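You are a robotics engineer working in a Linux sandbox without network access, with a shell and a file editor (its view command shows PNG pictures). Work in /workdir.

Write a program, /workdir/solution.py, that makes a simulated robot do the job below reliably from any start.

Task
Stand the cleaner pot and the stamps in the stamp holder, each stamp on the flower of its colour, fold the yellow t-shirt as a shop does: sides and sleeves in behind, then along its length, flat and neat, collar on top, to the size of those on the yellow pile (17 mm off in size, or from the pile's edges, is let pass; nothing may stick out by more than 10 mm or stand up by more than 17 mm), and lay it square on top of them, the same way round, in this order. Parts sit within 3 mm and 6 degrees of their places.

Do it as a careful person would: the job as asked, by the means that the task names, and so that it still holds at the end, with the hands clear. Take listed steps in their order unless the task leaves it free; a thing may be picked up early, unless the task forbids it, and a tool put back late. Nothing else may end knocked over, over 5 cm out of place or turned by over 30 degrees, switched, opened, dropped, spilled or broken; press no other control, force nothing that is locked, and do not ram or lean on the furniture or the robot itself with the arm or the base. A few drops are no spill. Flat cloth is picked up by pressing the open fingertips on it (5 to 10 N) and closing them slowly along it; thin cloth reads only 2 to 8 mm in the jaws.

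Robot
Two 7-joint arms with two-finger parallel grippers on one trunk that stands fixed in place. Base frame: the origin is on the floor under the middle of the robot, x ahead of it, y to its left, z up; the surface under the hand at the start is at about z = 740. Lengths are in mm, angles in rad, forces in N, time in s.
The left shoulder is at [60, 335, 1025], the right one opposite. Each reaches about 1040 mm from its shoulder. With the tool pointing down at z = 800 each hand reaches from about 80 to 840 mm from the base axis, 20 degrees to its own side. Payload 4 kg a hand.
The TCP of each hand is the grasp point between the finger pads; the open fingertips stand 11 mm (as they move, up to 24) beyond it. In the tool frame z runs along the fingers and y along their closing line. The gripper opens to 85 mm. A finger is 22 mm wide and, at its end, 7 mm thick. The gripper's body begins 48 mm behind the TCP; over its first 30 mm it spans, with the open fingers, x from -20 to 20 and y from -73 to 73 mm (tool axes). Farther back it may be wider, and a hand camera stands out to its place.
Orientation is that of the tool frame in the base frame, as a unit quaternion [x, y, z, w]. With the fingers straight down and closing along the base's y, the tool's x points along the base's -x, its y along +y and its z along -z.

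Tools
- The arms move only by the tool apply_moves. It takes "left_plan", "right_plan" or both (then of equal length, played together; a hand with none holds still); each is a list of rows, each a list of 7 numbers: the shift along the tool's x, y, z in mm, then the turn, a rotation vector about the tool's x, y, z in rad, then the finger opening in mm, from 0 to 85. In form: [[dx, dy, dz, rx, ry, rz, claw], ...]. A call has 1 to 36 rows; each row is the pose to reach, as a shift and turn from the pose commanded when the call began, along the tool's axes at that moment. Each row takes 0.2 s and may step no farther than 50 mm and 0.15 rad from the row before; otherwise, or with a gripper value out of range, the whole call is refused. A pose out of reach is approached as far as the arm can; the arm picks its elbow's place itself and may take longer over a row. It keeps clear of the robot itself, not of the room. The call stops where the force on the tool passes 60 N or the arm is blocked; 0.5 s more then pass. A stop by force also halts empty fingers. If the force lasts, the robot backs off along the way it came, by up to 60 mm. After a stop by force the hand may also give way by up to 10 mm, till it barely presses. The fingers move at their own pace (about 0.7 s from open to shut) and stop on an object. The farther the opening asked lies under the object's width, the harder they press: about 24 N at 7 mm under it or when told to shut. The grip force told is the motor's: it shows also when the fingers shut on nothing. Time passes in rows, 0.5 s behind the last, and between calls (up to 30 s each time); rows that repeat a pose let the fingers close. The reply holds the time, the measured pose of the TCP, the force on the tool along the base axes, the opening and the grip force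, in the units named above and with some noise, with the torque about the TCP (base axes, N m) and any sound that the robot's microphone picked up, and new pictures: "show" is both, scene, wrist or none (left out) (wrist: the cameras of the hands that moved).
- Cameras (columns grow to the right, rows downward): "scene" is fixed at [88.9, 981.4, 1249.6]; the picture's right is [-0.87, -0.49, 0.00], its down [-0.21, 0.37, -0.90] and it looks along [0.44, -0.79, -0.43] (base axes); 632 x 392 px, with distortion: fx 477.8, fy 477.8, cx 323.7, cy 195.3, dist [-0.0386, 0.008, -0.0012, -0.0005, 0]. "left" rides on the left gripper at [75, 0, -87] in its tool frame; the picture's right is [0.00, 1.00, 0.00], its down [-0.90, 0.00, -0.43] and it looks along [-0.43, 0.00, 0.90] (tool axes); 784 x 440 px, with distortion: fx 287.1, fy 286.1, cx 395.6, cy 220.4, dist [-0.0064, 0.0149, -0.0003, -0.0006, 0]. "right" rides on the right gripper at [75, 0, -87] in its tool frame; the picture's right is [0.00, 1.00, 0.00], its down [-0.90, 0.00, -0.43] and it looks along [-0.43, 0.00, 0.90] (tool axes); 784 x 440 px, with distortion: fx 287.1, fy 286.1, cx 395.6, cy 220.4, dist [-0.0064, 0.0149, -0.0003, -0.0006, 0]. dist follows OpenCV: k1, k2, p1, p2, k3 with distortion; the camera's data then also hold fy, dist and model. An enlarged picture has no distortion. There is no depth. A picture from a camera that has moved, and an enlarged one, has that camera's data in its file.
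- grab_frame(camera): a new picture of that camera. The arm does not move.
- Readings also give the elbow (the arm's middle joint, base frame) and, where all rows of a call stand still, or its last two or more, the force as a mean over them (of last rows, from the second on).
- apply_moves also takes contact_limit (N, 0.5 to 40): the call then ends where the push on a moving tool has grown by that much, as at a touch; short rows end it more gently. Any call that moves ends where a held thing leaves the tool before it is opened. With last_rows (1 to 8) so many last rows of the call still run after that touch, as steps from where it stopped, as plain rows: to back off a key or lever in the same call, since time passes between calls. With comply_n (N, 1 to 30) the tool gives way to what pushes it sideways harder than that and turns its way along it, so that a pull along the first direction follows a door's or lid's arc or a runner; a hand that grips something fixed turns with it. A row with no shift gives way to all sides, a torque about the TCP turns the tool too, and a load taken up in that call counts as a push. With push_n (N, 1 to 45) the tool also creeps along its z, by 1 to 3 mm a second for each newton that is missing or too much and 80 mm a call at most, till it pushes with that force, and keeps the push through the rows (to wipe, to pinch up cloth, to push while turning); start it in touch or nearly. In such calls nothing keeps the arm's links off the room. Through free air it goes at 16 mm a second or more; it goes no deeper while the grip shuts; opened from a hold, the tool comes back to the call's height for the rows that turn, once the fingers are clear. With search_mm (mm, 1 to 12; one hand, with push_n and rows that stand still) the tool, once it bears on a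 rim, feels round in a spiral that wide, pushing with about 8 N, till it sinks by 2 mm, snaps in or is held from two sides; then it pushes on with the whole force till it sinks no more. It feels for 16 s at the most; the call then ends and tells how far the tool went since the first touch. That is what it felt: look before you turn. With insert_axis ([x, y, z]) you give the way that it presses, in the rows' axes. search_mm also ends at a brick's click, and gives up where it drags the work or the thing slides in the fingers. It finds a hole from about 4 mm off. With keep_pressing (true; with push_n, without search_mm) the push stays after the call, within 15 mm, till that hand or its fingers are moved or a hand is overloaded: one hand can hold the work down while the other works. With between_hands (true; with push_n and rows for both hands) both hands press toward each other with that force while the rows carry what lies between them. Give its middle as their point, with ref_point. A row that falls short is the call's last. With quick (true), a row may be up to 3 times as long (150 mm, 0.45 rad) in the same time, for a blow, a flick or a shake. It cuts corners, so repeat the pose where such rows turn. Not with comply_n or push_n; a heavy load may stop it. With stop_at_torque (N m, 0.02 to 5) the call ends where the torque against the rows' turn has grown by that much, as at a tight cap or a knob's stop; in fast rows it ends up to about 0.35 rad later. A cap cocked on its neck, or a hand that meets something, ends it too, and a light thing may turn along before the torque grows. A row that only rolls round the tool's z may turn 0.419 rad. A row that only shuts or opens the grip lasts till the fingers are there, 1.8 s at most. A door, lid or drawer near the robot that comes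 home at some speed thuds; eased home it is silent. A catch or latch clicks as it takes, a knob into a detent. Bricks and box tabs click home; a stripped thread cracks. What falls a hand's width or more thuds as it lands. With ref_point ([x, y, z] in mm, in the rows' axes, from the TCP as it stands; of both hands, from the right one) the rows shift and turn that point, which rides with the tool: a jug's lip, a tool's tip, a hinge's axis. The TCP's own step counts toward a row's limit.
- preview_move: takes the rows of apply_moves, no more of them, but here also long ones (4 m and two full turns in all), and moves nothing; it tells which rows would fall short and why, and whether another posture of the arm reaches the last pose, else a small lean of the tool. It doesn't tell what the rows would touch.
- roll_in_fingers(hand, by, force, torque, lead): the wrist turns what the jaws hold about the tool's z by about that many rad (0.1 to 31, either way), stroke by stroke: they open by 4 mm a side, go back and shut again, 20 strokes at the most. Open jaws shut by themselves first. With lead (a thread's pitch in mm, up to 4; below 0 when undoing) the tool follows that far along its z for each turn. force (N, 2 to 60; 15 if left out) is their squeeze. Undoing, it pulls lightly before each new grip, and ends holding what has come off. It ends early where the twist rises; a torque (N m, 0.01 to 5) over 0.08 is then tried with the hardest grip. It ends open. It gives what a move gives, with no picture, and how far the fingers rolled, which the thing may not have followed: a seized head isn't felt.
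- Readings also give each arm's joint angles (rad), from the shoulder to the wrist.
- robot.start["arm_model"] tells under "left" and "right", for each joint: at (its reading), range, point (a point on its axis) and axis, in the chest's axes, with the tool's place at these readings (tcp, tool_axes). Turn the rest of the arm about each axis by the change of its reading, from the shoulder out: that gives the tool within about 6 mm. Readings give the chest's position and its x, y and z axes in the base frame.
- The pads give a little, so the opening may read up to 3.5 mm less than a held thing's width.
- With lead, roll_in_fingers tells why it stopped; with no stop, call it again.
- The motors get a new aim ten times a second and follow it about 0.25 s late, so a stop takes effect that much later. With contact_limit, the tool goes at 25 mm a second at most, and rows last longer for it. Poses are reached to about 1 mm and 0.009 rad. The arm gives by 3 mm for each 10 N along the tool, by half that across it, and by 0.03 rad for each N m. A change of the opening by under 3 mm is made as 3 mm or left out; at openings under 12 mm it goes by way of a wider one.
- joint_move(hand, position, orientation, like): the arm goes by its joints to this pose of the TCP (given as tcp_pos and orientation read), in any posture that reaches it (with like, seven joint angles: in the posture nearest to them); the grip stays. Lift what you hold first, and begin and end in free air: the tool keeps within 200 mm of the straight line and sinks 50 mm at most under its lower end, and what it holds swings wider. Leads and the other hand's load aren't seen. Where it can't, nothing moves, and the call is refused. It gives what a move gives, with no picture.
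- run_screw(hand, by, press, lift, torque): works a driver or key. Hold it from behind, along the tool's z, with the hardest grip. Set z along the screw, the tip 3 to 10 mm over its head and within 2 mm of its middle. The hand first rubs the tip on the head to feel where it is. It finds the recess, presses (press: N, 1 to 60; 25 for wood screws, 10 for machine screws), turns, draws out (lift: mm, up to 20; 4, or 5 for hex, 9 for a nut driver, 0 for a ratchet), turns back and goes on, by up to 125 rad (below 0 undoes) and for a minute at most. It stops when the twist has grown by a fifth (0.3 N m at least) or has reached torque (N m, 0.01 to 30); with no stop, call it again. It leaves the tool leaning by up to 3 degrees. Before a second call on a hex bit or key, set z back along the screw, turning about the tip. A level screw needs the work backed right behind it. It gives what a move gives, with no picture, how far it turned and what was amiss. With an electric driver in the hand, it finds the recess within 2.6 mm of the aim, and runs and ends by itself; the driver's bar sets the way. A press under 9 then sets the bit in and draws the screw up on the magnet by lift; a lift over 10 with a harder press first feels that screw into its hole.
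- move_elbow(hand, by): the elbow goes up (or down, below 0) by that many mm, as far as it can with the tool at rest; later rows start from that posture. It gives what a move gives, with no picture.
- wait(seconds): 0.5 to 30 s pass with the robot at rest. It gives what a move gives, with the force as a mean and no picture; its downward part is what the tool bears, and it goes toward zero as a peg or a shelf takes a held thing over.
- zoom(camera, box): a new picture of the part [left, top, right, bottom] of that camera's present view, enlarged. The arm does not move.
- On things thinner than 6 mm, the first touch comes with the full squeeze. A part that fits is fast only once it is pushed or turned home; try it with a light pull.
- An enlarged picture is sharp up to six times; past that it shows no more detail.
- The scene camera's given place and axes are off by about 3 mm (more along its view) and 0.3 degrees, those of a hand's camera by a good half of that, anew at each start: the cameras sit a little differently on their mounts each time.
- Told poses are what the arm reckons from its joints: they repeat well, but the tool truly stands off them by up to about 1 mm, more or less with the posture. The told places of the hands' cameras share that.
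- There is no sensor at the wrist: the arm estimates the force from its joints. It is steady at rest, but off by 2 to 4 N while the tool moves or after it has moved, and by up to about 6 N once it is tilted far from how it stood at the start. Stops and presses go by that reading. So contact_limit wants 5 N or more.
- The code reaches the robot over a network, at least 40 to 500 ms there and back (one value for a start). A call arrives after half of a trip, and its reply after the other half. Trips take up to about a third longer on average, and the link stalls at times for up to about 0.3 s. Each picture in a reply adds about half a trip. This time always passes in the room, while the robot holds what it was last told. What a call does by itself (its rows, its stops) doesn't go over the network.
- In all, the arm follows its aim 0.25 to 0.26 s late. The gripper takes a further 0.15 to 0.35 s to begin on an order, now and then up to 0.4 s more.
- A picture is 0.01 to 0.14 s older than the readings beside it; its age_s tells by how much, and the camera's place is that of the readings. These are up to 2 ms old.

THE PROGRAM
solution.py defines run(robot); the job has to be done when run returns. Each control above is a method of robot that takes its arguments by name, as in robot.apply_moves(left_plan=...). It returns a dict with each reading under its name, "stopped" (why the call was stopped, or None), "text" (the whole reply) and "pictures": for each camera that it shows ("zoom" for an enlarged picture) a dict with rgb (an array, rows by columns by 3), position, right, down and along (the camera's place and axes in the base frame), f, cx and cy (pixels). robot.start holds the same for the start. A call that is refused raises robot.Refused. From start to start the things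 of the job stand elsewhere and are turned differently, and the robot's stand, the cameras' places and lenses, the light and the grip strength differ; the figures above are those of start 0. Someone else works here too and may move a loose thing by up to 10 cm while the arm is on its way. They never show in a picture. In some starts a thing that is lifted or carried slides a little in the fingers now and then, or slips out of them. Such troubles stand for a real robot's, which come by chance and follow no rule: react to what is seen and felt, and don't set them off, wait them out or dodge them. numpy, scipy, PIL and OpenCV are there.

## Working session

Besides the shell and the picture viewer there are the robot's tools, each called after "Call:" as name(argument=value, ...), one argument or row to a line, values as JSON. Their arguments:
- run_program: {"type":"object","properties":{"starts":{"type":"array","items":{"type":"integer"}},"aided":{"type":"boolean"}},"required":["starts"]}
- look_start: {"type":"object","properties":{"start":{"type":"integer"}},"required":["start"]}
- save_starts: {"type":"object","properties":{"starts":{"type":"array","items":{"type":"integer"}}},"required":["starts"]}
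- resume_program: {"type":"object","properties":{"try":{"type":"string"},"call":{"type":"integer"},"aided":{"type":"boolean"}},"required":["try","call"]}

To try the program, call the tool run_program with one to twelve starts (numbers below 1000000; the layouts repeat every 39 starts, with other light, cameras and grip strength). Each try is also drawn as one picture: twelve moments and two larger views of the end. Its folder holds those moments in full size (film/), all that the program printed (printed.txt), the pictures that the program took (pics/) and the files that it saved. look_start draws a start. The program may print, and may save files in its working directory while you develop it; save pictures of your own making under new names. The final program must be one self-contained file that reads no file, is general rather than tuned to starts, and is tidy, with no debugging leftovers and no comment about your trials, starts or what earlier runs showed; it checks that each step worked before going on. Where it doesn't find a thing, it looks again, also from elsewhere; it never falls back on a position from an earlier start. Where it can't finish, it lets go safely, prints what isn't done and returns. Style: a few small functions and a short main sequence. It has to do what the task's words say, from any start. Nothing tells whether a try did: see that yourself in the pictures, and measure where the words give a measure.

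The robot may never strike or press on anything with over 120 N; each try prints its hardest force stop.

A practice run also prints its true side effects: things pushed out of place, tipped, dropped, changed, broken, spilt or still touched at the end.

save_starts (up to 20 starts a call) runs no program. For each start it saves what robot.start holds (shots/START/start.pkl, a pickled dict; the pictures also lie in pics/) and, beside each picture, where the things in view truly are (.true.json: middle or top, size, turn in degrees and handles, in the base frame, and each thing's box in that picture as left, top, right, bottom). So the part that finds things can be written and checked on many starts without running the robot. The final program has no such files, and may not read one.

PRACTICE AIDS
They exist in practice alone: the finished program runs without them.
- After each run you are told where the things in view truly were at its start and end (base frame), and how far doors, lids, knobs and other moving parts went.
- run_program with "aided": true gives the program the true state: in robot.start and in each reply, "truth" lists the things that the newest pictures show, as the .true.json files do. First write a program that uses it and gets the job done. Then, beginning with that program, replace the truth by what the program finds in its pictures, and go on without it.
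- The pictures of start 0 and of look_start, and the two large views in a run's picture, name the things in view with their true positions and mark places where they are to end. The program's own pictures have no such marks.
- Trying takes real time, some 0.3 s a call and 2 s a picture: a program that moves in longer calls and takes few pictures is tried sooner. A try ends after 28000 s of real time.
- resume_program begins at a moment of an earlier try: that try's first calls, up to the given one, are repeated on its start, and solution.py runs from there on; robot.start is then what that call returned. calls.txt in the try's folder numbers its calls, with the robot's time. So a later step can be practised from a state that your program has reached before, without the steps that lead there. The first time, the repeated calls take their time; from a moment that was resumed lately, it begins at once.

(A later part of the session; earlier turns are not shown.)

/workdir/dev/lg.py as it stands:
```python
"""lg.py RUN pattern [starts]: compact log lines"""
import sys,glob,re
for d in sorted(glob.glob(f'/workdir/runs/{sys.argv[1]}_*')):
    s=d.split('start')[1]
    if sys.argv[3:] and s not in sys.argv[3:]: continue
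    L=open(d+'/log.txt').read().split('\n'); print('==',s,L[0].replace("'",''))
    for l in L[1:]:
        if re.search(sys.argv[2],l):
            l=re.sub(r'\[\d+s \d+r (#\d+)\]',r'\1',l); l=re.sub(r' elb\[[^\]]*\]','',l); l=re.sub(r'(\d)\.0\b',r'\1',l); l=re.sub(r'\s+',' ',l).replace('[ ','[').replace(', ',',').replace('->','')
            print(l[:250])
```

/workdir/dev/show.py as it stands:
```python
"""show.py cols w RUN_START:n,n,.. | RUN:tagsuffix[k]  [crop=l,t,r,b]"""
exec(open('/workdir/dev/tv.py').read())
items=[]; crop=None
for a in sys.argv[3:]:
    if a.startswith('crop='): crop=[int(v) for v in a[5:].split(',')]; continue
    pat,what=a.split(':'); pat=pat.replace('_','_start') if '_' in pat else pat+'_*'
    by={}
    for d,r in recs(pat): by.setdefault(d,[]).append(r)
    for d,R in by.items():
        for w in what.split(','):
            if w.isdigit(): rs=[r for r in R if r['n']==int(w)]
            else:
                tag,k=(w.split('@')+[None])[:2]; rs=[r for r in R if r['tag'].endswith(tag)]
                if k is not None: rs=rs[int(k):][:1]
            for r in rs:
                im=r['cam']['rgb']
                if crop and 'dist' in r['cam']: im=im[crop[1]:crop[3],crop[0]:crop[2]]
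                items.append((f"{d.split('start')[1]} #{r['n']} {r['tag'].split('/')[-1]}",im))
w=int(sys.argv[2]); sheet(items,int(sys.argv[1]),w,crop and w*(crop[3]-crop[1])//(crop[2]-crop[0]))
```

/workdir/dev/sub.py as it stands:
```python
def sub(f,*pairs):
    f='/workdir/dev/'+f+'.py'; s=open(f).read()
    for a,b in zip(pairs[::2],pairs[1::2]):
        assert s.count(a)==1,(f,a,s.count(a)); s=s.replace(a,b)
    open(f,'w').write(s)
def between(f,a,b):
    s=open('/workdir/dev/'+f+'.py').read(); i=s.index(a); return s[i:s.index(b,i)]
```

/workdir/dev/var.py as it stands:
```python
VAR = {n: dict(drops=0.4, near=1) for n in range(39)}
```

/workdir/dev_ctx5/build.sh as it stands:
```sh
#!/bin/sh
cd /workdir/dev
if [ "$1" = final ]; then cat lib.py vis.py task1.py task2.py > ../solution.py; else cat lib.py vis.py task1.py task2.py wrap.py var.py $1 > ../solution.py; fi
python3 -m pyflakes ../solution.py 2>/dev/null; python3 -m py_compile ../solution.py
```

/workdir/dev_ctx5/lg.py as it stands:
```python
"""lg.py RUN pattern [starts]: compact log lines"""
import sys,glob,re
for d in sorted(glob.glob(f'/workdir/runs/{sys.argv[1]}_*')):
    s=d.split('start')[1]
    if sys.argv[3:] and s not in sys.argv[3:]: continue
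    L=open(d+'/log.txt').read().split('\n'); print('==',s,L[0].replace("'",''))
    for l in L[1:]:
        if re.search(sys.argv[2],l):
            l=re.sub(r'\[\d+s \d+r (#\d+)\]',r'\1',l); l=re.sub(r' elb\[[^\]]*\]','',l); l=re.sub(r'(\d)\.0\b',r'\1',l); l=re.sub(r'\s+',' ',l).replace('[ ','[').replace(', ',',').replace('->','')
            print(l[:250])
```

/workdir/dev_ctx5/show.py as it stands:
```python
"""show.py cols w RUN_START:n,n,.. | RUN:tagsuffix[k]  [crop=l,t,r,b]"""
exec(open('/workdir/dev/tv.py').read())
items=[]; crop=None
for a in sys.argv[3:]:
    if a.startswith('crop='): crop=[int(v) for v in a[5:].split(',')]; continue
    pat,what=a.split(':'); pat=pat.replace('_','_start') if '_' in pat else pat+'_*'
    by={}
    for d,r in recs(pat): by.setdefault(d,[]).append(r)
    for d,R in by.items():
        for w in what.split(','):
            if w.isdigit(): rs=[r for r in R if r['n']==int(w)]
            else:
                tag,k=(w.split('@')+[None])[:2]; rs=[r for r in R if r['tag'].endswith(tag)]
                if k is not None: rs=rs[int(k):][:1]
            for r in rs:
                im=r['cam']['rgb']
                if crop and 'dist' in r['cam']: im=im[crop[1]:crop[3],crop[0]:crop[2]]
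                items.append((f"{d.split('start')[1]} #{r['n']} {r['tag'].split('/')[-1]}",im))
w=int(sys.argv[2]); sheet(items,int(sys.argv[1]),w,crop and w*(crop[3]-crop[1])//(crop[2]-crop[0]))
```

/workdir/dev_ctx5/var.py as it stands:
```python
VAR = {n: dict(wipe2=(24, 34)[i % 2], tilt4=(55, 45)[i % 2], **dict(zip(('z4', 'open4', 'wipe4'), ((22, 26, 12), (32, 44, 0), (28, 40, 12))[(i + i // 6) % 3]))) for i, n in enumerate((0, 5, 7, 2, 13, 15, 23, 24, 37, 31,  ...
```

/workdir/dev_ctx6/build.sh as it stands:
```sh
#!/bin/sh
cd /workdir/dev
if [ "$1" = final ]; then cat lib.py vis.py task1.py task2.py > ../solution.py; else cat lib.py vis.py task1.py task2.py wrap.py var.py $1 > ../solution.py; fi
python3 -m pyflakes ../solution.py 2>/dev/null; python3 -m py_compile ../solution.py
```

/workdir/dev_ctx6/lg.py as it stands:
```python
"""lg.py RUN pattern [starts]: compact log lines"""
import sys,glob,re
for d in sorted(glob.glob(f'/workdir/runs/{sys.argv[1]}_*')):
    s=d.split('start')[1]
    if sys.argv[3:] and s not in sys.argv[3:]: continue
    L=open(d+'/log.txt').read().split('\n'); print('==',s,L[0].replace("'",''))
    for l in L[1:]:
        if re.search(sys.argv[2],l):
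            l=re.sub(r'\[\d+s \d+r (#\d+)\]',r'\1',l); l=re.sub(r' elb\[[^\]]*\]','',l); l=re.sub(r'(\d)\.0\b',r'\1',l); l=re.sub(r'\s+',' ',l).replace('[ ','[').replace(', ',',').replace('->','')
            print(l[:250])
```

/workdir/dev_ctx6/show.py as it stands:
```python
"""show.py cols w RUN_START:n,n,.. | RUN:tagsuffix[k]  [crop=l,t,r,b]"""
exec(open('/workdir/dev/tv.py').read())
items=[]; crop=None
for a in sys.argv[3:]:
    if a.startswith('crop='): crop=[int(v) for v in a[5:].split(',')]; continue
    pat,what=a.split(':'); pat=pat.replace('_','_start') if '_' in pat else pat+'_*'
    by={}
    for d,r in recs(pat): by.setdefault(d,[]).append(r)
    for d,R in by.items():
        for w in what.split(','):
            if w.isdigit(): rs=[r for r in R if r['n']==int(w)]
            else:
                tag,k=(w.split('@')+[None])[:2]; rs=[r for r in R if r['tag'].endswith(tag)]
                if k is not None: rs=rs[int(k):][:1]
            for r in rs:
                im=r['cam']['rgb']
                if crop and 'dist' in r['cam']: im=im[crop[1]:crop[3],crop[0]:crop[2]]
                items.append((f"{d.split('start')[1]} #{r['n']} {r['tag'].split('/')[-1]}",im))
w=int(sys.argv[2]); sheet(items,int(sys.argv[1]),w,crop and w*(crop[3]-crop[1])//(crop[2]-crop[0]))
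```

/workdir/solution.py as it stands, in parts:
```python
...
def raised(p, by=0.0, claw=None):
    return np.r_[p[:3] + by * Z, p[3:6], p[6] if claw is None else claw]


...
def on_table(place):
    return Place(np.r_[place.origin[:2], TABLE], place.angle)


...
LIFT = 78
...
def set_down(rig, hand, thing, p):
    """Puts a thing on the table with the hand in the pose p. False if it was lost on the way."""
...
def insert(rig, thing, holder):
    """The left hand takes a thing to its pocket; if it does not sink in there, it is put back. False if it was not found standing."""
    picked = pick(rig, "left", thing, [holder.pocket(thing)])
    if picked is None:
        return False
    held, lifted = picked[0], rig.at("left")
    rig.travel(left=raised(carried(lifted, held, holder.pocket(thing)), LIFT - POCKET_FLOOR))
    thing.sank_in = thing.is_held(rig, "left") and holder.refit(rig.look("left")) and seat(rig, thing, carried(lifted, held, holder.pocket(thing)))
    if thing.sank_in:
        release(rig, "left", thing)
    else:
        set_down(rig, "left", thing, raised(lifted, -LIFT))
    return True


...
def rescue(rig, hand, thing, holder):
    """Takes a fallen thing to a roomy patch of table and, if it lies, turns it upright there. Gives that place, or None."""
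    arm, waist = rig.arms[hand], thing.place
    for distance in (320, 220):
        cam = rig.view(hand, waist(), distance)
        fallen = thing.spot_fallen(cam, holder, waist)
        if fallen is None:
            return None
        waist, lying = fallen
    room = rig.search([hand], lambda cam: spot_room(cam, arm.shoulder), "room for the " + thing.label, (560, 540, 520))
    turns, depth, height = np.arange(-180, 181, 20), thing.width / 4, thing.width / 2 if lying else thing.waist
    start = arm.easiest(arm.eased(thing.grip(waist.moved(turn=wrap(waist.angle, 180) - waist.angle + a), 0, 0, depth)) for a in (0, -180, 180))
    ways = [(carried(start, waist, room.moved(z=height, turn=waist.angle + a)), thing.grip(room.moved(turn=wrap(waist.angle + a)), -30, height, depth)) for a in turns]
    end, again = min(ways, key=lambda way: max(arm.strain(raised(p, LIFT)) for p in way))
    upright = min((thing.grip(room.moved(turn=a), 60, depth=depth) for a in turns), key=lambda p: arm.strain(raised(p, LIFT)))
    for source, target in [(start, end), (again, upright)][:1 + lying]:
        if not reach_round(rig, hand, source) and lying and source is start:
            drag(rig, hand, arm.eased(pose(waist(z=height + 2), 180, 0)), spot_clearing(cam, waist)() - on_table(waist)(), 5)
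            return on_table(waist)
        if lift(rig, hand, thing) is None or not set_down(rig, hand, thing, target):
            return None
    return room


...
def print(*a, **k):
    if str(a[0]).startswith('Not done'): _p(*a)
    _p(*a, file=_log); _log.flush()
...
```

Call:
run_program(
  starts=[1004,1049,1019,1000,1001,1002,1003,1005],
  aided=true,
)

```text
start 1004: the program ran to its end; ended at 483 s after 313 calls; force stops 0; side effects: none; picture: runs/032_start1004/film.png
truly, at the start (base frame, mm): red fabric stamp middle [313.0, 452.0, 764.0], turned -94.0 degrees; blue fabric stamp middle [477.0, 180.0, 764.0], turned -172.0 degrees; green fabric stamp middle [309.0, 359.0, 764.0], turned -51.0 degrees; purple fabric stamp middle [373.0, 429.0, 764.0], turned -85.0 degrees; pink fabric stamp middle [398.0, 276.0, 764.0], turned 71.0 degrees; orange fabric stamp middle [302.0, 279.0, 764.0], turned -124.0 degrees; cleaner pot middle [711.0, -369.0, 769.0], turned -15.0 degrees; yellow t-shirt middle [526.0, -49.0, 742.0], its own corners (two of the hem, then the upper outer ends) [[271.0, 79.0, 742.0], [323.0, -250.0, 742.0], [679.0, -280.0, 743.0], [600.0, 218.0, 743.0]], the middle of its top edge [726.0, -17.0, 742.0], 100% lying open; stamp holder middle [571.0, 350.0, 751.0], turned -90.0 degrees
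truly, at the end (base frame, mm): red fabric stamp middle [509.0, 415.0, 777.0], turned -92.0 degrees; blue fabric stamp middle [507.0, 357.0, 777.0], turned -92.0 degrees; green fabric stamp middle [505.0, 299.0, 777.0], turned -92.0 degrees; purple fabric stamp middle [577.0, 413.0, 777.0], turned -92.0 degrees; pink fabric stamp middle [573.0, 354.0, 777.0], turned -93.0 degrees; orange fabric stamp middle [571.0, 296.0, 777.0], turned -92.0 degrees; cleaner pot middle [635.0, 352.0, 782.0], turned 126.0 degrees; yellow t-shirt middle [526.0, -49.0, 742.0], its own corners (two of the hem, then the upper outer ends) [[271.0, 79.0, 742.0], [323.0, -250.0, 742.0], [679.0, -280.0, 743.0], [600.0, 218.0, 743.0]], the middle of its top edge [726.0, -17.0, 742.0], 100% lying open; folded yellow t-shirt middle [438.0, -466.0, 771.0], turned -73.0 degrees; folded yellow t-shirt middle [440.0, -470.0, 750.0], turned -75.0 degrees; stamp holder middle [573.0, 354.0, 751.0], turned -92.0 degrees
Not done: fold the t-shirt, lay it on the pile (drops only)

start 1049: the program ran to its end; ended at 393 s after 264 calls; force stops 0; side effects: none; picture: runs/032_start1049/film.png
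truly, at the start (base frame, mm): red fabric stamp middle [410.0, 354.0, 764.0], turned -103.0 degrees; blue fabric stamp middle [418.0, 78.0, 764.0], turned -108.0 degrees; green fabric stamp middle [523.0, 180.0, 764.0], turned -25.0 degrees; purple fabric stamp middle [484.0, 320.0, 764.0], turned -63.0 degrees; pink fabric stamp middle [422.0, 177.0, 764.0], turned -81.0 degrees; orange fabric stamp middle [527.0, 241.0, 764.0], turned -99.0 degrees; cleaner pot middle [881.0, -429.0, 769.0], turned 101.0 degrees; yellow t-shirt middle [626.0, -149.0, 742.0], its own corners (two of the hem, then the upper outer ends) [[371.0, -21.0, 742.0], [423.0, -350.0, 742.0], [779.0, -381.0, 743.0], [700.0, 118.0, 743.0]], the middle of its top edge [826.0, -117.0, 742.0], 100% lying open; stamp holder middle [671.0, 250.0, 751.0], turned -90.0 degrees
truly, at the end (base frame, mm): red fabric stamp middle [606.0, 307.0, 777.0], turned -90.0 degrees; blue fabric stamp middle [606.0, 249.0, 777.0], turned -90.0 degrees; green fabric stamp middle [605.0, 191.0, 777.0], turned -90.0 degrees; purple fabric stamp middle [671.0, 307.0, 777.0], turned -90.0 degrees; pink fabric stamp middle [671.0, 250.0, 777.0], turned -90.0 degrees; orange fabric stamp middle [671.0, 192.0, 777.0], turned -90.0 degrees; cleaner pot middle [732.0, 249.0, 782.0], turned -161.0 degrees; yellow t-shirt middle [626.0, -149.0, 742.0], its own corners (two of the hem, then the upper outer ends) [[371.0, -21.0, 742.0], [423.0, -350.0, 742.0], [779.0, -381.0, 743.0], [700.0, 118.0, 743.0]], the middle of its top edge [826.0, -117.0, 742.0], 100% lying open; folded yellow t-shirt middle [560.0, -592.0, 771.0], turned -64.0 degrees; folded yellow t-shirt middle [562.0, -603.0, 750.0], turned -67.0 degrees
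Not done: fold the t-shirt, lay it on the pile (drops only)

start 1019: the program ran to its end; ended at 682 s after 348 calls; force stops 0; side effects: none; picture: runs/032_start1019/film.png
truly, at the start (base frame, mm): red fabric stamp middle [333.0, 562.0, 764.0], turned -87.0 degrees; blue fabric stamp middle [400.0, 339.0, 764.0], turned -100.0 degrees; green fabric stamp middle [307.0, 460.0, 764.0], turned -136.0 degrees; purple fabric stamp middle [502.0, 587.0, 764.0], turned -67.0 degrees; pink fabric stamp middle [317.0, 256.0, 764.0], turned -105.0 degrees; orange fabric stamp middle [371.0, 403.0, 764.0], turned -89.0 degrees; cleaner pot middle [621.0, -222.0, 769.0], turned -86.0 degrees; yellow t-shirt middle [526.0, 51.0, 742.0], its own corners (two of the hem, then the upper outer ends) [[271.0, 179.0, 742.0], [323.0, -150.0, 742.0], [679.0, -180.0, 743.0], [600.0, 318.0, 743.0]], the middle of its top edge [726.0, 83.0, 742.0], 100% lying open; stamp holder middle [571.0, 450.0, 751.0], turned -90.0 degrees; folded yellow t-shirt middle [414.0, -280.0, 771.0], turned -85.0 degrees; folded yellow t-shirt middle [416.0, -285.0, 750.0], turned -88.0 degrees
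truly, at the end (base frame, mm): red fabric stamp middle [507.0, 507.0, 777.0], turned 90.0 degrees; blue fabric stamp middle [506.0, 450.0, 777.0], turned -89.0 degrees; green fabric stamp middle [506.0, 393.0, 777.0], turned -90.0 degrees; purple fabric stamp middle [571.0, 508.0, 777.0], turned -90.0 degrees; pink fabric stamp middle [573.0, 450.0, 777.0], turned -90.0 degrees; orange fabric stamp middle [572.0, 392.0, 777.0], turned -90.0 degrees; cleaner pot middle [633.0, 450.0, 782.0], turned -56.0 degrees; yellow t-shirt middle [526.0, 51.0, 742.0], its own corners (two of the hem, then the upper outer ends) [[271.0, 179.0, 742.0], [323.0, -150.0, 742.0], [679.0, -180.0, 743.0], [600.0, 318.0, 743.0]], the middle of its top edge [726.0, 83.0, 742.0], 100% lying open; stamp holder middle [571.0, 450.0, 751.0], turned -90.0 degrees; folded yellow t-shirt middle [414.0, -280.0, 771.0], turned -85.0 degrees; folded yellow t-shirt middle [416.0, -285.0, 750.0], turned -88.0 degrees
Not done: fold the t-shirt, lay it on the pile (drops only)

start 1000: the program ran to its end; ended at 824 s after 514 calls; force stops 0; side effects: none; picture: runs/032_start1000/film.png
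truly, at the start (base frame, mm): red fabric stamp middle [426.0, 487.0, 764.0], turned -59.0 degrees; blue fabric stamp middle [492.0, 271.0, 764.0], turned -100.0 degrees; green fabric stamp middle [441.0, 415.0, 764.0], turned -58.0 degrees; purple fabric stamp middle [607.0, 534.0, 764.0], turned -73.0 degrees; pink fabric stamp middle [468.0, 336.0, 764.0], turned -56.0 degrees; orange fabric stamp middle [531.0, 434.0, 764.0], turned -105.0 degrees; cleaner pot middle [742.0, -409.0, 769.0], turned 43.0 degrees; yellow t-shirt middle [618.0, -34.0, 742.0], its own corners (two of the hem, then the upper outer ends) [[362.0, 91.0, 742.0], [418.0, -237.0, 742.0], [774.0, -263.0, 743.0], [688.0, 234.0, 743.0]], the middle of its top edge [818.0, 0.0, 742.0], 100% lying open; stamp holder middle [671.0, 400.0, 751.0], turned -90.0 degrees
truly, at the end (base frame, mm): red fabric stamp middle [605.0, 459.0, 777.0], turned -90.0 degrees; blue fabric stamp middle [605.0, 401.0, 777.0], turned -90.0 degrees; green fabric stamp middle [605.0, 342.0, 777.0], turned 90.0 degrees; purple fabric stamp middle [671.0, 458.0, 777.0], turned -90.0 degrees; pink fabric stamp middle [671.0, 401.0, 777.0], turned -90.0 degrees; orange fabric stamp middle [671.0, 341.0, 777.0], turned -90.0 degrees; cleaner pot middle [732.0, 400.0, 782.0], turned 97.0 degrees; yellow t-shirt middle [618.0, -34.0, 742.0], its own corners (two of the hem, then the upper outer ends) [[362.0, 91.0, 742.0], [418.0, -237.0, 742.0], [774.0, -263.0, 743.0], [688.0, 234.0, 743.0]], the middle of its top edge [818.0, 0.0, 742.0], 100% lying open; folded yellow t-shirt middle [558.0, -375.0, 771.0], turned -78.0 degrees; folded yellow t-shirt middle [560.0, -377.0, 750.0], turned -81.0 degrees; stamp holder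 middle [670.0, 400.0, 751.0], turned -90.0 degrees
Not done: fold the t-shirt, lay it on the pile (drops only)

start 1001: the program ran to its end; ended at 404 s after 243 calls; force stops 0; side effects: none; picture: runs/032_start1001/film.png
truly, at the start (base frame, mm): red fabric stamp middle [304.0, 340.0, 764.0], turned -99.0 degrees; blue fabric stamp middle [324.0, 111.0, 764.0], turned -115.0 degrees; green fabric stamp middle [320.0, 259.0, 764.0], turned 100.0 degrees; purple fabric stamp middle [391.0, 331.0, 764.0], turned -127.0 degrees; pink fabric stamp middle [338.0, 189.0, 764.0], turned -89.0 degrees; orange fabric stamp middle [405.0, 170.0, 764.0], turned -125.0 degrees; cleaner pot middle [737.0, -404.0, 769.0], turned -86.0 degrees; yellow t-shirt middle [526.0, -149.0, 742.0], its own corners (two of the hem, then the upper outer ends) [[271.0, -21.0, 742.0], [323.0, -350.0, 742.0], [679.0, -380.0, 743.0], [600.0, 118.0, 743.0]], the middle of its top edge [726.0, -117.0, 742.0], 100% lying open; stamp holder middle [571.0, 250.0, 751.0], turned -90.0 degrees; leaflet middle [813.0, 281.0, 873.0], turned -95.0 degrees; folded yellow t-shirt middle [427.0, -479.0, 771.0], turned -99.0 degrees; folded yellow t-shirt middle [424.0, -492.0, 750.0], turned -102.0 degrees
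truly, at the end (base frame, mm): red fabric stamp middle [504.0, 309.0, 777.0], turned -90.0 degrees; blue fabric stamp middle [505.0, 251.0, 777.0], turned -90.0 degrees; green fabric stamp middle [505.0, 193.0, 777.0], turned 89.0 degrees; purple fabric stamp middle [572.0, 309.0, 777.0], turned -90.0 degrees; pink fabric stamp middle [570.0, 251.0, 777.0], turned -90.0 degrees; orange fabric stamp middle [571.0, 193.0, 777.0], turned -90.0 degrees; cleaner pot middle [632.0, 251.0, 782.0], turned 7.0 degrees; yellow t-shirt middle [526.0, -149.0, 742.0], its own corners (two of the hem, then the upper outer ends) [[271.0, -21.0, 742.0], [323.0, -350.0, 742.0], [679.0, -380.0, 743.0], [600.0, 118.0, 743.0]], the middle of its top edge [726.0, -117.0, 742.0], 100% lying open; folded yellow t-shirt middle [427.0, -479.0, 771.0], turned -99.0 degrees; folded yellow t-shirt middle [424.0, -492.0, 750.0], turned -102.0 degrees; stamp holder middle [570.0, 251.0, 751.0], turned -90.0 degrees
Not done: fold the t-shirt, lay it on the pile (drops only)

start 1002: the program ran to its end; ended at 316 s after 189 calls; force stops 0; side effects: none; picture: runs/032_start1002/film.png
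truly, at the start (base frame, mm): red fabric stamp middle [409.0, 368.0, 764.0], turned -95.0 degrees; blue fabric stamp middle [593.0, 109.0, 764.0], turned -2.0 degrees; green fabric stamp middle [410.0, 286.0, 764.0], turned 148.0 degrees; purple fabric stamp middle [594.0, 399.0, 764.0], turned -85.0 degrees; pink fabric stamp middle [398.0, 151.0, 764.0], turned -22.0 degrees; orange fabric stamp middle [533.0, 261.0, 764.0], turned -65.0 degrees; cleaner pot middle [865.0, -454.0, 769.0], turned 108.0 degrees; yellow t-shirt middle [626.0, -149.0, 742.0], its own corners (two of the hem, then the upper outer ends) [[371.0, -21.0, 742.0], [423.0, -350.0, 742.0], [779.0, -381.0, 743.0], [700.0, 118.0, 743.0]], the middle of its top edge [826.0, -117.0, 742.0], 100% lying open; stamp holder middle [671.0, 250.0, 751.0], turned -90.0 degrees; leaflet middle [911.0, 282.0, 873.0], turned -96.0 degrees
truly, at the end (base frame, mm): red fabric stamp middle [606.0, 308.0, 777.0], turned -90.0 degrees; blue fabric stamp middle [606.0, 250.0, 777.0], turned -91.0 degrees; green fabric stamp middle [606.0, 192.0, 777.0], turned 90.0 degrees; purple fabric stamp middle [671.0, 308.0, 777.0], turned -90.0 degrees; pink fabric stamp middle [672.0, 250.0, 777.0], turned -90.0 degrees; orange fabric stamp middle [671.0, 192.0, 777.0], turned -90.0 degrees; cleaner pot middle [733.0, 250.0, 782.0], turned -164.0 degrees; yellow t-shirt middle [626.0, -149.0, 742.0], its own corners (two of the hem, then the upper outer ends) [[371.0, -21.0, 742.0], [423.0, -350.0, 742.0], [779.0, -381.0, 743.0], [700.0, 118.0, 743.0]], the middle of its top edge [826.0, -117.0, 742.0], 100% lying open; folded yellow t-shirt middle [571.0, -552.0, 771.0], turned -108.0 degrees; folded yellow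 t-shirt middle [566.0, -559.0, 750.0], turned -111.0 degrees
Not done: fold the t-shirt, lay it on the pile (drops only)

start 1003: the program ran to its end; ended at 645 s after 327 calls; force stops 0; side effects: none; picture: runs/032_start1003/film.png
truly, at the start (base frame, mm): red fabric stamp middle [493.0, 490.0, 764.0], turned -74.0 degrees; blue fabric stamp middle [552.0, 140.0, 764.0], turned -121.0 degrees; green fabric stamp middle [560.0, 472.0, 764.0], turned -161.0 degrees; purple fabric stamp middle [626.0, 496.0, 764.0], turned 28.0 degrees; pink fabric stamp middle [491.0, 304.0, 764.0], turned -63.0 degrees; orange fabric stamp middle [528.0, 370.0, 764.0], turned -75.0 degrees; cleaner pot middle [815.0, -393.0, 769.0], turned 60.0 degrees; yellow t-shirt middle [676.0, -49.0, 742.0], its own corners (two of the hem, then the upper outer ends) [[421.0, 79.0, 742.0], [473.0, -250.0, 742.0], [829.0, -281.0, 743.0], [750.0, 218.0, 743.0]], the middle of its top edge [876.0, -17.0, 742.0], 100% lying open; stamp holder middle [721.0, 350.0, 751.0], turned -90.0 degrees
truly, at the end (base frame, mm): red fabric stamp middle [654.0, 409.0, 777.0], turned -90.0 degrees; blue fabric stamp middle [655.0, 349.0, 777.0], turned 90.0 degrees; green fabric stamp middle [654.0, 292.0, 777.0], turned -90.0 degrees; purple fabric stamp middle [721.0, 407.0, 777.0], turned 90.0 degrees; pink fabric stamp middle [721.0, 349.0, 777.0], turned -90.0 degrees; orange fabric stamp middle [720.0, 292.0, 777.0], turned -90.0 degrees; cleaner pot middle [782.0, 350.0, 782.0], turned 106.0 degrees; yellow t-shirt middle [676.0, -49.0, 742.0], its own corners (two of the hem, then the upper outer ends) [[421.0, 79.0, 742.0], [473.0, -250.0, 742.0], [829.0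, -281.0, 743.0], [750.0, 218.0, 743.0]], the middle of its top edge [876.0, -17.0, 742.0], 100% lying open; folded yellow t-shirt middle [579.0, -487.0, 771.0], turned -91.0 degrees; folded yellow t-shirt middle [578.0, -497.0, 750.0], turned -93.0 degrees
Not done: fold the t-shirt, lay it on the pile (drops only)

start 1005: the program ran to its end; ended at 553 s after 351 calls; force stops 0; side effects: none; picture: runs/032_start1005/film.png
truly, at the start (base frame, mm): red fabric stamp middle [482.0, 420.0, 764.0], turned -46.0 degrees; blue fabric stamp middle [551.0, 136.0, 764.0], turned -139.0 degrees; green fabric stamp middle [546.0, 202.0, 764.0], turned 36.0 degrees; purple fabric stamp middle [577.0, 422.0, 764.0], turned 128.0 degrees; pink fabric stamp middle [486.0, 132.0, 764.0], turned -98.0 degrees; orange fabric stamp middle [562.0, 296.0, 764.0], turned -101.0 degrees; cleaner pot middle [823.0, -468.0, 769.0], turned -53.0 degrees; yellow t-shirt middle [662.0, -113.0, 742.0], its own corners (two of the hem, then the upper outer ends) [[407.0, 15.0, 742.0], [459.0, -314.0, 742.0], [815.0, -344.0, 743.0], [736.0, 154.0, 743.0]], the middle of its top edge [862.0, -81.0, 742.0], 100% lying open; stamp holder middle [721.0, 300.0, 751.0], turned -90.0 degrees; folded yellow t-shirt middle [594.0, -472.0, 771.0], turned -87.0 degrees; folded yellow t-shirt middle [595.0, -479.0, 750.0], turned -90.0 degrees
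truly, at the end (base frame, mm): red fabric stamp middle [655.0, 357.0, 777.0], turned -90.0 degrees; blue fabric stamp middle [655.0, 300.0, 777.0], turned -90.0 degrees; green fabric stamp middle [655.0, 242.0, 777.0], turned 90.0 degrees; purple fabric stamp middle [721.0, 358.0, 777.0], turned 90.0 degrees; pink fabric stamp middle [721.0, 300.0, 777.0], turned 90.0 degrees; orange fabric stamp middle [721.0, 242.0, 777.0], turned -90.0 degrees; cleaner pot middle [782.0, 299.0, 782.0], turned 16.0 degrees; yellow t-shirt middle [662.0, -113.0, 742.0], its own corners (two of the hem, then the upper outer ends) [[407.0, 15.0, 742.0], [459.0, -314.0, 742.0], [815.0, -344.0, 743.0], [736.0, 154.0, 743.0]], the middle of its top edge [862.0, -81.0, 742.0], 100% lying open; folded yellow t-shirt middle [594.0, -472.0, 771.0], turned -87.0 degrees; folded yellow t-shirt middle [595.0, -479.0, 750.0], turned -90.0 degrees
Not done: fold the t-shirt, lay it on the pile (drops only)
```

```bash
cd /workdir; python3 dev/lg.py 032 'DROP|rescue|drag|reach_round  False|reach_round .*-> False' | sed -E 's/array//g; s/np.float64//g' | cut -c1-130 | head -80
```

```text
== 1000 layout 25 {drops: 0.4, near: 1}
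#21 rescue  None 
DROP pot [700. 538.7 812. -12.1 29.5 165.7 0. ]
#65 rescue  None 
DROP purple [545.6 433.4 812. -34. -11.7 190.8 0. ]
#117 rescue  None 
#132 reach_round  False ('left',([545. ,341.5,745.9,0. ,0. ,100. ,45.7]),(11.67696653296639))
#135 drag  None ('left',([545. ,341.5,765.7,0. ,0. ,180. ,0. ]),([-0.2,-44.7,0. ]))
#135 rescue  P(545,341.5,740,-80) 
#148 reach_round  False ('left',([547. ,333.5,745.9,0. ,-0. ,100. ,45.7]),(11.976200016800135))
#151 drag  None ('left',([547. ,333.5,765.7,0. ,0. ,180. ,0. ]),([-8.5,-44.1,0. ]))
#151 rescue  P(547,333.5,740,-80) 
#164 reach_round  False ('left',([546. ,332.5,745.9,0. ,-0. ,100. ,45.7]),(12.575960018240266))
#167 drag  None ('left',([546. ,332.5,765.7,0. ,0. ,180. ,0. ]),([-8.5,-44.1,0. ]))
#167 rescue  P(546,332.5,740,-80) 
#180 reach_round  False ('left',([546. ,329.5,745.9,0. ,-0. ,90. ,45.7]),(12.175096028616508))
#183 drag  None ('left',([546. ,329.5,765.7,0. ,0. ,180. ,0. ]),([-8.,-44.,0.]))
#183 rescue  P(546,329.5,740,-90) 
#196 reach_round  False ('left',([545. ,329.5,745.9,0. ,-0. ,90. ,45.7]),(12.276632424430318))
#199 drag  None ('left',([545. ,329.5,765.7,0. ,0. ,180. ,0. ]),([-8.,-44.,0.]))
#199 rescue  P(545,329.5,740,-90) 
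#212 reach_round  False ('left',([548. ,321.5,745.9,0. ,-0. ,90. ,45.7]),(12.975096028808593))
#215 drag  None ('left',([548. ,321.5,765.7,0. ,0. ,180. ,0. ]),([-8.,-44.,0.]))
#215 rescue  P(548,321.5,740,-90) 
#253 rescue  P(526,610.5,740,0) 
DROP blue [703.2 528.2 812. -10.3 19.2 179.9 0. ]
#347 rescue  None 
DROP green [638.6 530.7 812. 21.7 20.8 181.7 0. ]
#409 rescue  None 
 !! #445 apply_moves advance/rescue/set_down stopped in row 15 (left hand): the held thing left the tool; the commanded pose is no
#450 rescue  None 
#490 rescue  P(522,616.3,740,0) 
== 1001 layout 26 {drops: 0.4, near: 1}
DROP pot [438. 229.6 812. -39. 32.5 174.9 0. ]
#51 rescue  None 
DROP purple [558.6 378.6 812. -35.1 29.3 177.6 0. ]
#97 rescue  None 
DROP red [552.6 378.4 812. -36.1 10.5 178.6 0. ]
#175 rescue  None 
== 1002 layout 27 {drops: 0.4, near: 1}
DROP pot [645.3 383.8 812. 32.5 -30.1 156. 0. ]
#51 rescue  None 
== 1003 layout 28 {drops: 0.4, near: 1}
DROP pot [691.2 494.6 812. 37.6 -20.5 169.5 0. ]
#51 rescue  None 
DROP purple [746.3 474.4 812. -3.8 47.4 179.1 0. ]
#97 rescue  None 
#127 rescue  None 
DROP orange [594.7 384.5 812. -29.3 -11.1 189.4 0. ]
#169 rescue  None 
DROP blue [763.6 478.7 812. -1.8 37. 164.5 0. ]
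#229 rescue  None 
#244 reach_round  False ('left',([824. ,446.2,745.9,9.9,1.5,130. ,45.7]),(18.720798570172747))
#247 drag  None ('left',([824. ,446.2,765.7,9.9,1.5,180. ,0. ]),([-26.8,35. ,0. ]))
#247 rescue  P(824,446.2,740,-50) 
#285 rescue  P(534,615,740,0) 
== 1004 layout 29 {drops: 0.4, near: 1}
DROP pot [502.7 477.2 812. -39.7 29.8 158.5 0. ]
#51 rescue  None 
#95 rescue  P(522,619.2,740,0) 
DROP pink [638.1 490. 812. -24.7 21.3 175.3 0. ]
#153 rescue  None 
#193 rescue  P(522,618.9,740,0) 
DROP green [550.7 487.7 812. 16.7 20.1 186. 0. ]
#287 rescue  None 
== 1005 layout 30 {drops: 0.4, near: 1}
DROP pot [585.2 354.8 812. 23. -10.4 178.6 0. ]
#51 rescue  None 
#65 rescue  None 
DROP pink [711.1 426.6 812. 32. -10.7 176.3 0. ]
#129 rescue  None 
#169 rescue  P(546,562.1,740,0) 
DROP red [690.9 426.4 812. 27. 30.9 199. 0. ]
#227 rescue  None 
#267 rescue  P(562,524.2,740,0) 
DROP blue [751.8 436. 812. -1.5 39. 160.2 0. ]
#307 rescue  None 
== 1019 layout 5 {drops: 0.4, near: 1}
DROP pot [606.4 592.6 812. -27.1 26.8 173.2 0. ]
#35 rescue  None 
```

```bash
cd /workdir; python3 dev/show.py 4 390 032_1000:rescue@2,rescue@3,rescue@5,rescue@7 032_1003:rescue@5,rescue@6,rescue@7,rescue@8; grep -E 'spot_fallen' runs/032_start1000/log.txt | sed -n 4,12p | cut -c1-150
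```

```text
[135s 174r #73] spot_fallen  -> None ('pot', [[690.0, 553.0, 769.0], 115.0, 0])
[144s 186r #76] spot_fallen  -> None ('pot', [[690.0, 553.0, 769.0], 115.0, 0])
[210s 270r #117] spot_fallen  -> None ('purple', [[543.0, 356.0, 757.0], -85.0, 106])
[220s 285r #125] spot_fallen  -> (P(545.0,339.5,752,-80.0) True) ('purple', [[543.0, 356.0, 757.0], -85.0, 106])
[222s 289r #127] spot_fallen  -> (P(545.0,341.5,752,-80.0) True) ('purple', [[543.0, 356.0, 757.0], -85.0, 106])
[248s 318r #141] spot_fallen  -> (P(546.0,330.5,752,-80.0) True) ('purple', [[543.0, 348.0, 757.0], -86.0, 106])
[250s 321r #143] spot_fallen  -> (P(547.0,333.5,752,-80.0) True) ('purple', [[543.0, 348.0, 757.0], -86.0, 106])
[274s 351r #157] spot_fallen  -> (P(546.0,331.5,752,-80.0) True) ('purple', [[543.0, 348.0, 757.0], -86.0, 107])
[276s 355r #159] spot_fallen  -> (P(546.0,332.5,752,-80.0) True) ('purple', [[543.0, 348.0, 757.0], -86.0, 107])
```

View /workdir/viz/s.png

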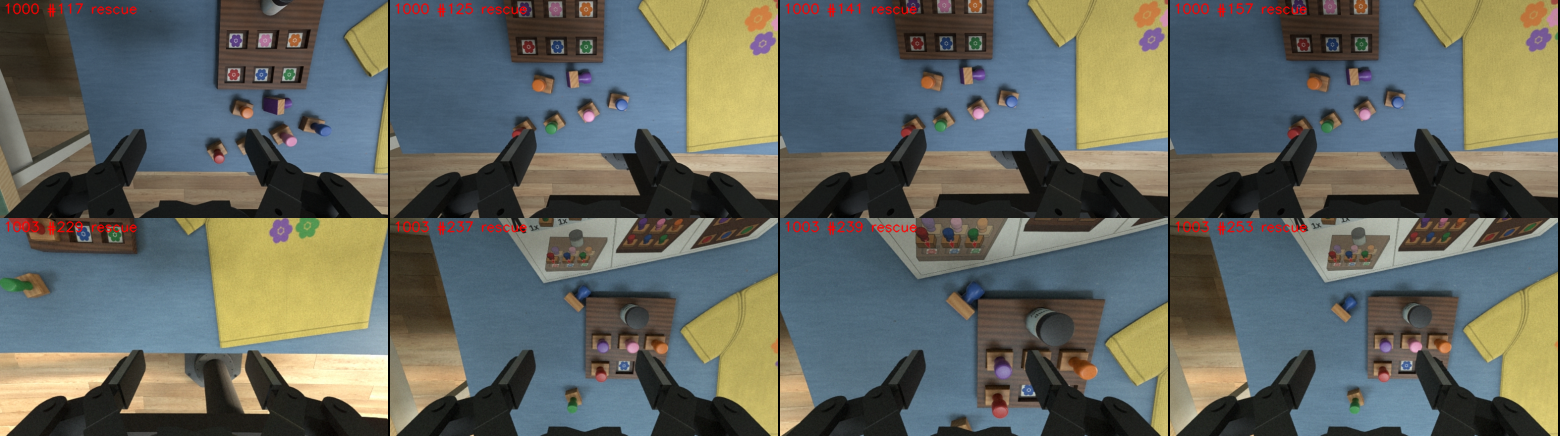

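```bash
cd /workdir; python3 - <<'E'
exec(open('dev/sub.py').read())
sub('task1','on_table(waist)(), 5)','on_table(waist)(), 9)',
'''    else:
        set_down(rig, "left", thing, raised(lifted, -LIFT))
''','''    elif not set_down(rig, "left", thing, raised(lifted, -LIFT)):
        thing.place = None
''')
E
echo "VAR = {n: dict(stereo=1) for n in range(39)}" > dev/var.py
sh dev/build.sh final; python3 - <<'E'
import ast,re
s=open('/workdir/solution.py').read(); t=ast.parse(s)
names=[n.name for n in ast.walk(t) if isinstance(n,(ast.FunctionDef,ast.ClassDef))]+[x.id for n in t.body if isinstance(n,ast.Assign) for tg in n.targets for x in ast.walk(tg) if isinstance(x,ast.Name)]+[a.asname or a.name for n in t.body if isinstance(n,(ast.Import,ast.ImportFrom)) for a in n.names]
print('unused',[n for n in names if len(re.findall(r'\b'+n+r'\b',s))<2])
print('attrs',[a for a in set(re.findall(r'self\.(\w+)',s)) if len(re.findall(r'\.'+a+r'\b',s))<2])
print(len(s.split('\n')),'lines; funcs',sum(isinstance(n,ast.FunctionDef) for n in ast.walk(t)),'longest',sorted(((n.end_lineno-n.lineno+1,n.name) for n in ast.walk(t) if isinstance(n,ast.FunctionDef)),reverse=True)[:6])
print('long lines',[sum(len(l)>k for l in s.split('\n')) for k in (120,140,160,170)])
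for n in ast.walk(t):
    if isinstance(n,ast.FunctionDef):
        src=ast.get_source_segment(s,n)
        for v in {x.id for x in ast.walk(n) if isinstance(x,ast.Name) and isinstance(x.ctx,ast.Store)}|{a.arg for a in n.args.args}:
            if v not in('_','self') and len(re.findall(r'\b'+v+r'\b',src))<2: print('unused local',n.name,v)
E
python3 -c "import black" 2>&1; python3 -c "import autopep8" 2>&1; python3 -c "import yapf" 2>&1
```

```text
unused ['__call__']
attrs ['hand', 'forward', 'mount', 'rows']
1187 lines; funcs 151 longest [(23, 'fit_outline'), (22, 'rescue'), (18, 'pick'), (17, 'stack'), (17, 'run'), (17, 'fold_length')]
long lines [84, 33, 4, 2]
Traceback (most recent call last):
  File "<string>", line 1, in <module>
    import black
ModuleNotFoundError: No module named 'black'
Traceback (most recent call last):
  File "<string>", line 1, in <module>
    import autopep8
ModuleNotFoundError: No module named 'autopep8'
Traceback (most recent call last):
  File "<string>", line 1, in <module>
    import yapf
ModuleNotFoundError: No module named 'yapf'
```

```bash
cd /workdir; for f in lib vis task1 task2; do awk -v f=$f 'length>136 {print f":"NR": "$0}' dev/$f.py; done | cut -c1-200
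```

```text
lib:181:         return [np.r_[back.apply(tcp_of(p) - self.read[hand + "_tcp_pos"]), (back * turn_of(p)).as_rotvec(), p[6]].tolist() for p in poses]
lib:235:             middle, half = np.clip(project(mount, point), 20, size - 20), radius * mount["f"] / np.linalg.norm(point - mount["position"])
lib:238:         return dict(cam, position=cam["position"] + self.nearer[hand] * np.array(cam["along"]), gain=exposed(cam["rgb"], self.gains[hand]), claw=self.claw[hand])
vis:15:         return self.origin + np.multiply.outer(u, heading(self.angle)) + np.multiply.outer(v, heading(self.angle + 90)) + np.multiply.outer(z, Z)
vis:70:         return self.near(HUES[name] + (8 if name == "blue" else 0), 12 if name in ("red", "orange", "blue") else 22) & vivid & (self.val > 0.2) | pale
vis:87:         self.seen = np.all((pixels >= 0) & (pixels <= np.array(cam["rgb"].shape[1::-1]) - 1), -1) & ((rays[..., 1] < 0.13 * rays[..., 2]) | between_fingers)
vis:101:         _, parts, sizes, _ = cv2.connectedComponentsWithStats(cv2.morphologyEx(self.bare.astype(np.uint8), cv2.MORPH_OPEN, np.ones((5, 5))))
vis:131:         points, ahead = (np.stack([np.interp(along[-1] * steps(160) + d, along[:-1], c, period=along[-1]) for c in ring.T]) for d in (0, 0.1))
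vis:143:         crest = np.maximum(edge - 0.7 * edge.max(1, keepdims=True), 0) * (np.abs(np.arange(edge.shape[1]) - edge.argmax(1)[:, None]) < 8)
vis:145:         slopes = np.stack([((project(cam, place.moved(*step)(*points)) - pixels) * normal).sum(1) / scale for step in np.diag([1, 1, any_height, 1])], 1)
vis:189:     bare = (plan.share(plan.bare, disc(48)) > 0.99) & (plan.share(plan.bare | plan.cloth(), disc(72)) > 0.97) & np.any(holder.local(points) < (0, -340), -1)
vis:199:     score, place = plan.peak((plan.share(plan.bare, disc(55)) > 0.99) * (plan.share(plan.bare, disc(130)) - np.abs(away - 540) / 1500) * (away < 690))
vis:221:     peaks = (plan.peak(np.prod([plan.share(mask, shape, a, rim) for mask, shape, rim in parts], 0) * where, a) for a in range(-180, 180, 10))
vis:235:     alone = (plan.share(plan.bare, disc(30), rim=30) > 0.25) & (plan.share(plan.wood, disc(26)) > 0.1) & off_holder & clear_of_prints(plan, holder, colour)
vis:236:     score = np.maximum(plan.share(knob, disc(12)) - 0.5 * plan.share(knob, disc(12), rim=18), (colour == "orange") * plan.all_wood() - 0.48)
vis:243:     alone = (plan.share(plan.bare | plan.yellow, disc(25), rim=36) > 0.47) & clear_of_prints(plan, holder, "pot") & (plan.share(plan.table(), disc(20)) > 0.5)
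vis:278:     flowers = {c: (plan.near(HUES[c], 16) & (plan.sat > 0.12) | plan.coloured(c)) & (plan.share(plan.yellow, disc(45)) > 0.2) for c in PRINT}
vis:279:     return max((plan.peak(sum(plan.share(flowers[c], disc(19) + at, a) for c, at in PRINT.items()) / len(PRINT), a) for a in angles), key=lambda peak: peak[0])
vis:299:     rims = cv2.findContours(cv2.morphologyEx(mask.astype(np.uint8), cv2.MORPH_OPEN, np.ones((3, 3))), cv2.RETR_EXTERNAL, cv2.CHAIN_APPROX_NONE)[0]
task1:16:         p = pose(place(z=self.waist if height is None else height), place.angle + 180, self.width + (30 if self.is_pot else 22), lean * heading(place.angle))
task1:28:             return min(((max(0, *(arm.strain(raised(self.grip(p, lean), z)) for z in (0, LIFT))), p) for p in places), key=lambda b: b[0])
task1:44:             beside = (plan.share(plan.bare | plan.yellow if lying else plan.yellow, disc(30), rim=36) > 0.3) & (plan.share(plan.table(), disc(20)) > 0.3)
task1:45:             score, place = (match_lying if lying else match_standing)(plan, self.name, on_holder if base > 10 else ~on_holder & beside & clear_of_prints(plan, holder, self.name))
task1:59:         """Whether its top shows right over the pocket. Glare may hide a knob's colour; for a stamp that was felt to sink in, its block will do."""
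task1:137:     rig.travel(**{hand: arm.eased(pose(thing.place(z=thing.top + 55), 180 + thing.turns(arm, thing.place)[0].angle * thing.is_pot, 85))})
task1:189:     patch = rig.search(["right"], lambda cam: spot_shared_patch(cam, shoulders, holder.place), "room for the " + thing.label, (holder.place(-170)[0], 40, 540))
task1:201:     thing.sank_in = thing.is_held(rig, "left") and holder.refit(rig.look("left")) and seat(rig, thing, carried(lifted, held, holder.pocket(thing)))
task1:235:     start = arm.easiest(arm.eased(thing.grip(waist.moved(turn=wrap(waist.angle, 180) - waist.angle + a), 0, 0, depth)) for a in (0, -180, 180))
task1:236:     ways = [(carried(start, waist, room.moved(z=height, turn=waist.angle + a)), thing.grip(room.moved(turn=wrap(waist.angle + a)), -30, height, depth)) for a in turns]
task1:251:     thing.place = on_table(thing.place or rig.search(hands, lambda cam: thing.spot(cam, holder.place), thing.label, first, next(thing.searches)))
task2:37:     """Presses the open fingertips on the cloth and closes them; at an edge, the inner finger stays where it is. Lets go if it holds too little."""
task2:62:     rig.go({h: [at[h], backed((at[h] + p) / 2, 1), backed(p, 6), backed(p, 25), rig.arms[h].eased(raised(backed(p, 25), 50))] for h, p in off.items()})
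task2:71:         return np.r_[a[:3] + (b - a)[:3] * (1 - np.cos(np.pi * t)) / 2 + rises[h] * np.sin(np.pi * t) * Z, (a + (b - a) * ease(1.3 * t))[3:6], 0]
task2:93:     down = [(275, 385)] * 3 + [(277, 367), (275, 353), (267, 340), (249, 325), (224, 305)] + [(224 - 295 * t, 305 - 289 * t) for t in steps(12)] + [(-91, 12)]
task2:186:     return arm.easiest(pose(tip, packet.angle + 180, 2 * bite + 12, roll * inward + lean * front) for limit, roll in ((24, 12), (45, 9), (55, 6)) for lean in TILTS[:2 * limit])
task2:201:         tips = {h: place(u + (at - self.hang) * np.cos(slope), v, z + (at - self.hang) * np.sin(slope)) for h, (at, v) in self.grips.items()}
task2:203:             poses = {h: arm.eased(pose(tips[h], place.angle + 180, 0, (max(12, self.leans[h] * np.cos(slope)) + more) * front - 14 * arm.side * left))
task2:211:         rise = [self.poses(source, 15 + (self.hang - 10) * np.cos(t), 10 + (self.hang + 70) * np.sin(t), t) for t in steps(9) * np.pi / 2]
task2:217:         descent = [self.poses(place, (self.hang - 35) * t - 10, self.hang + 45 - (self.hang + 15) * t, np.pi / 2 * (1 - t)) for t in np.r_[0, 0, steps(12)]]
task2:227:     """Lifts the folded t-shirt by the sides of its collar end and draws it onto the pile; the right hand goes on alone where the left cannot follow."""
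task2:271:         if fold_length(rig, cloth, attempt) and (packet := measure_folded(rig, cloth.place.moved(190, turn=180), pile)).span(0)[1] < LENGTH + 40:
```

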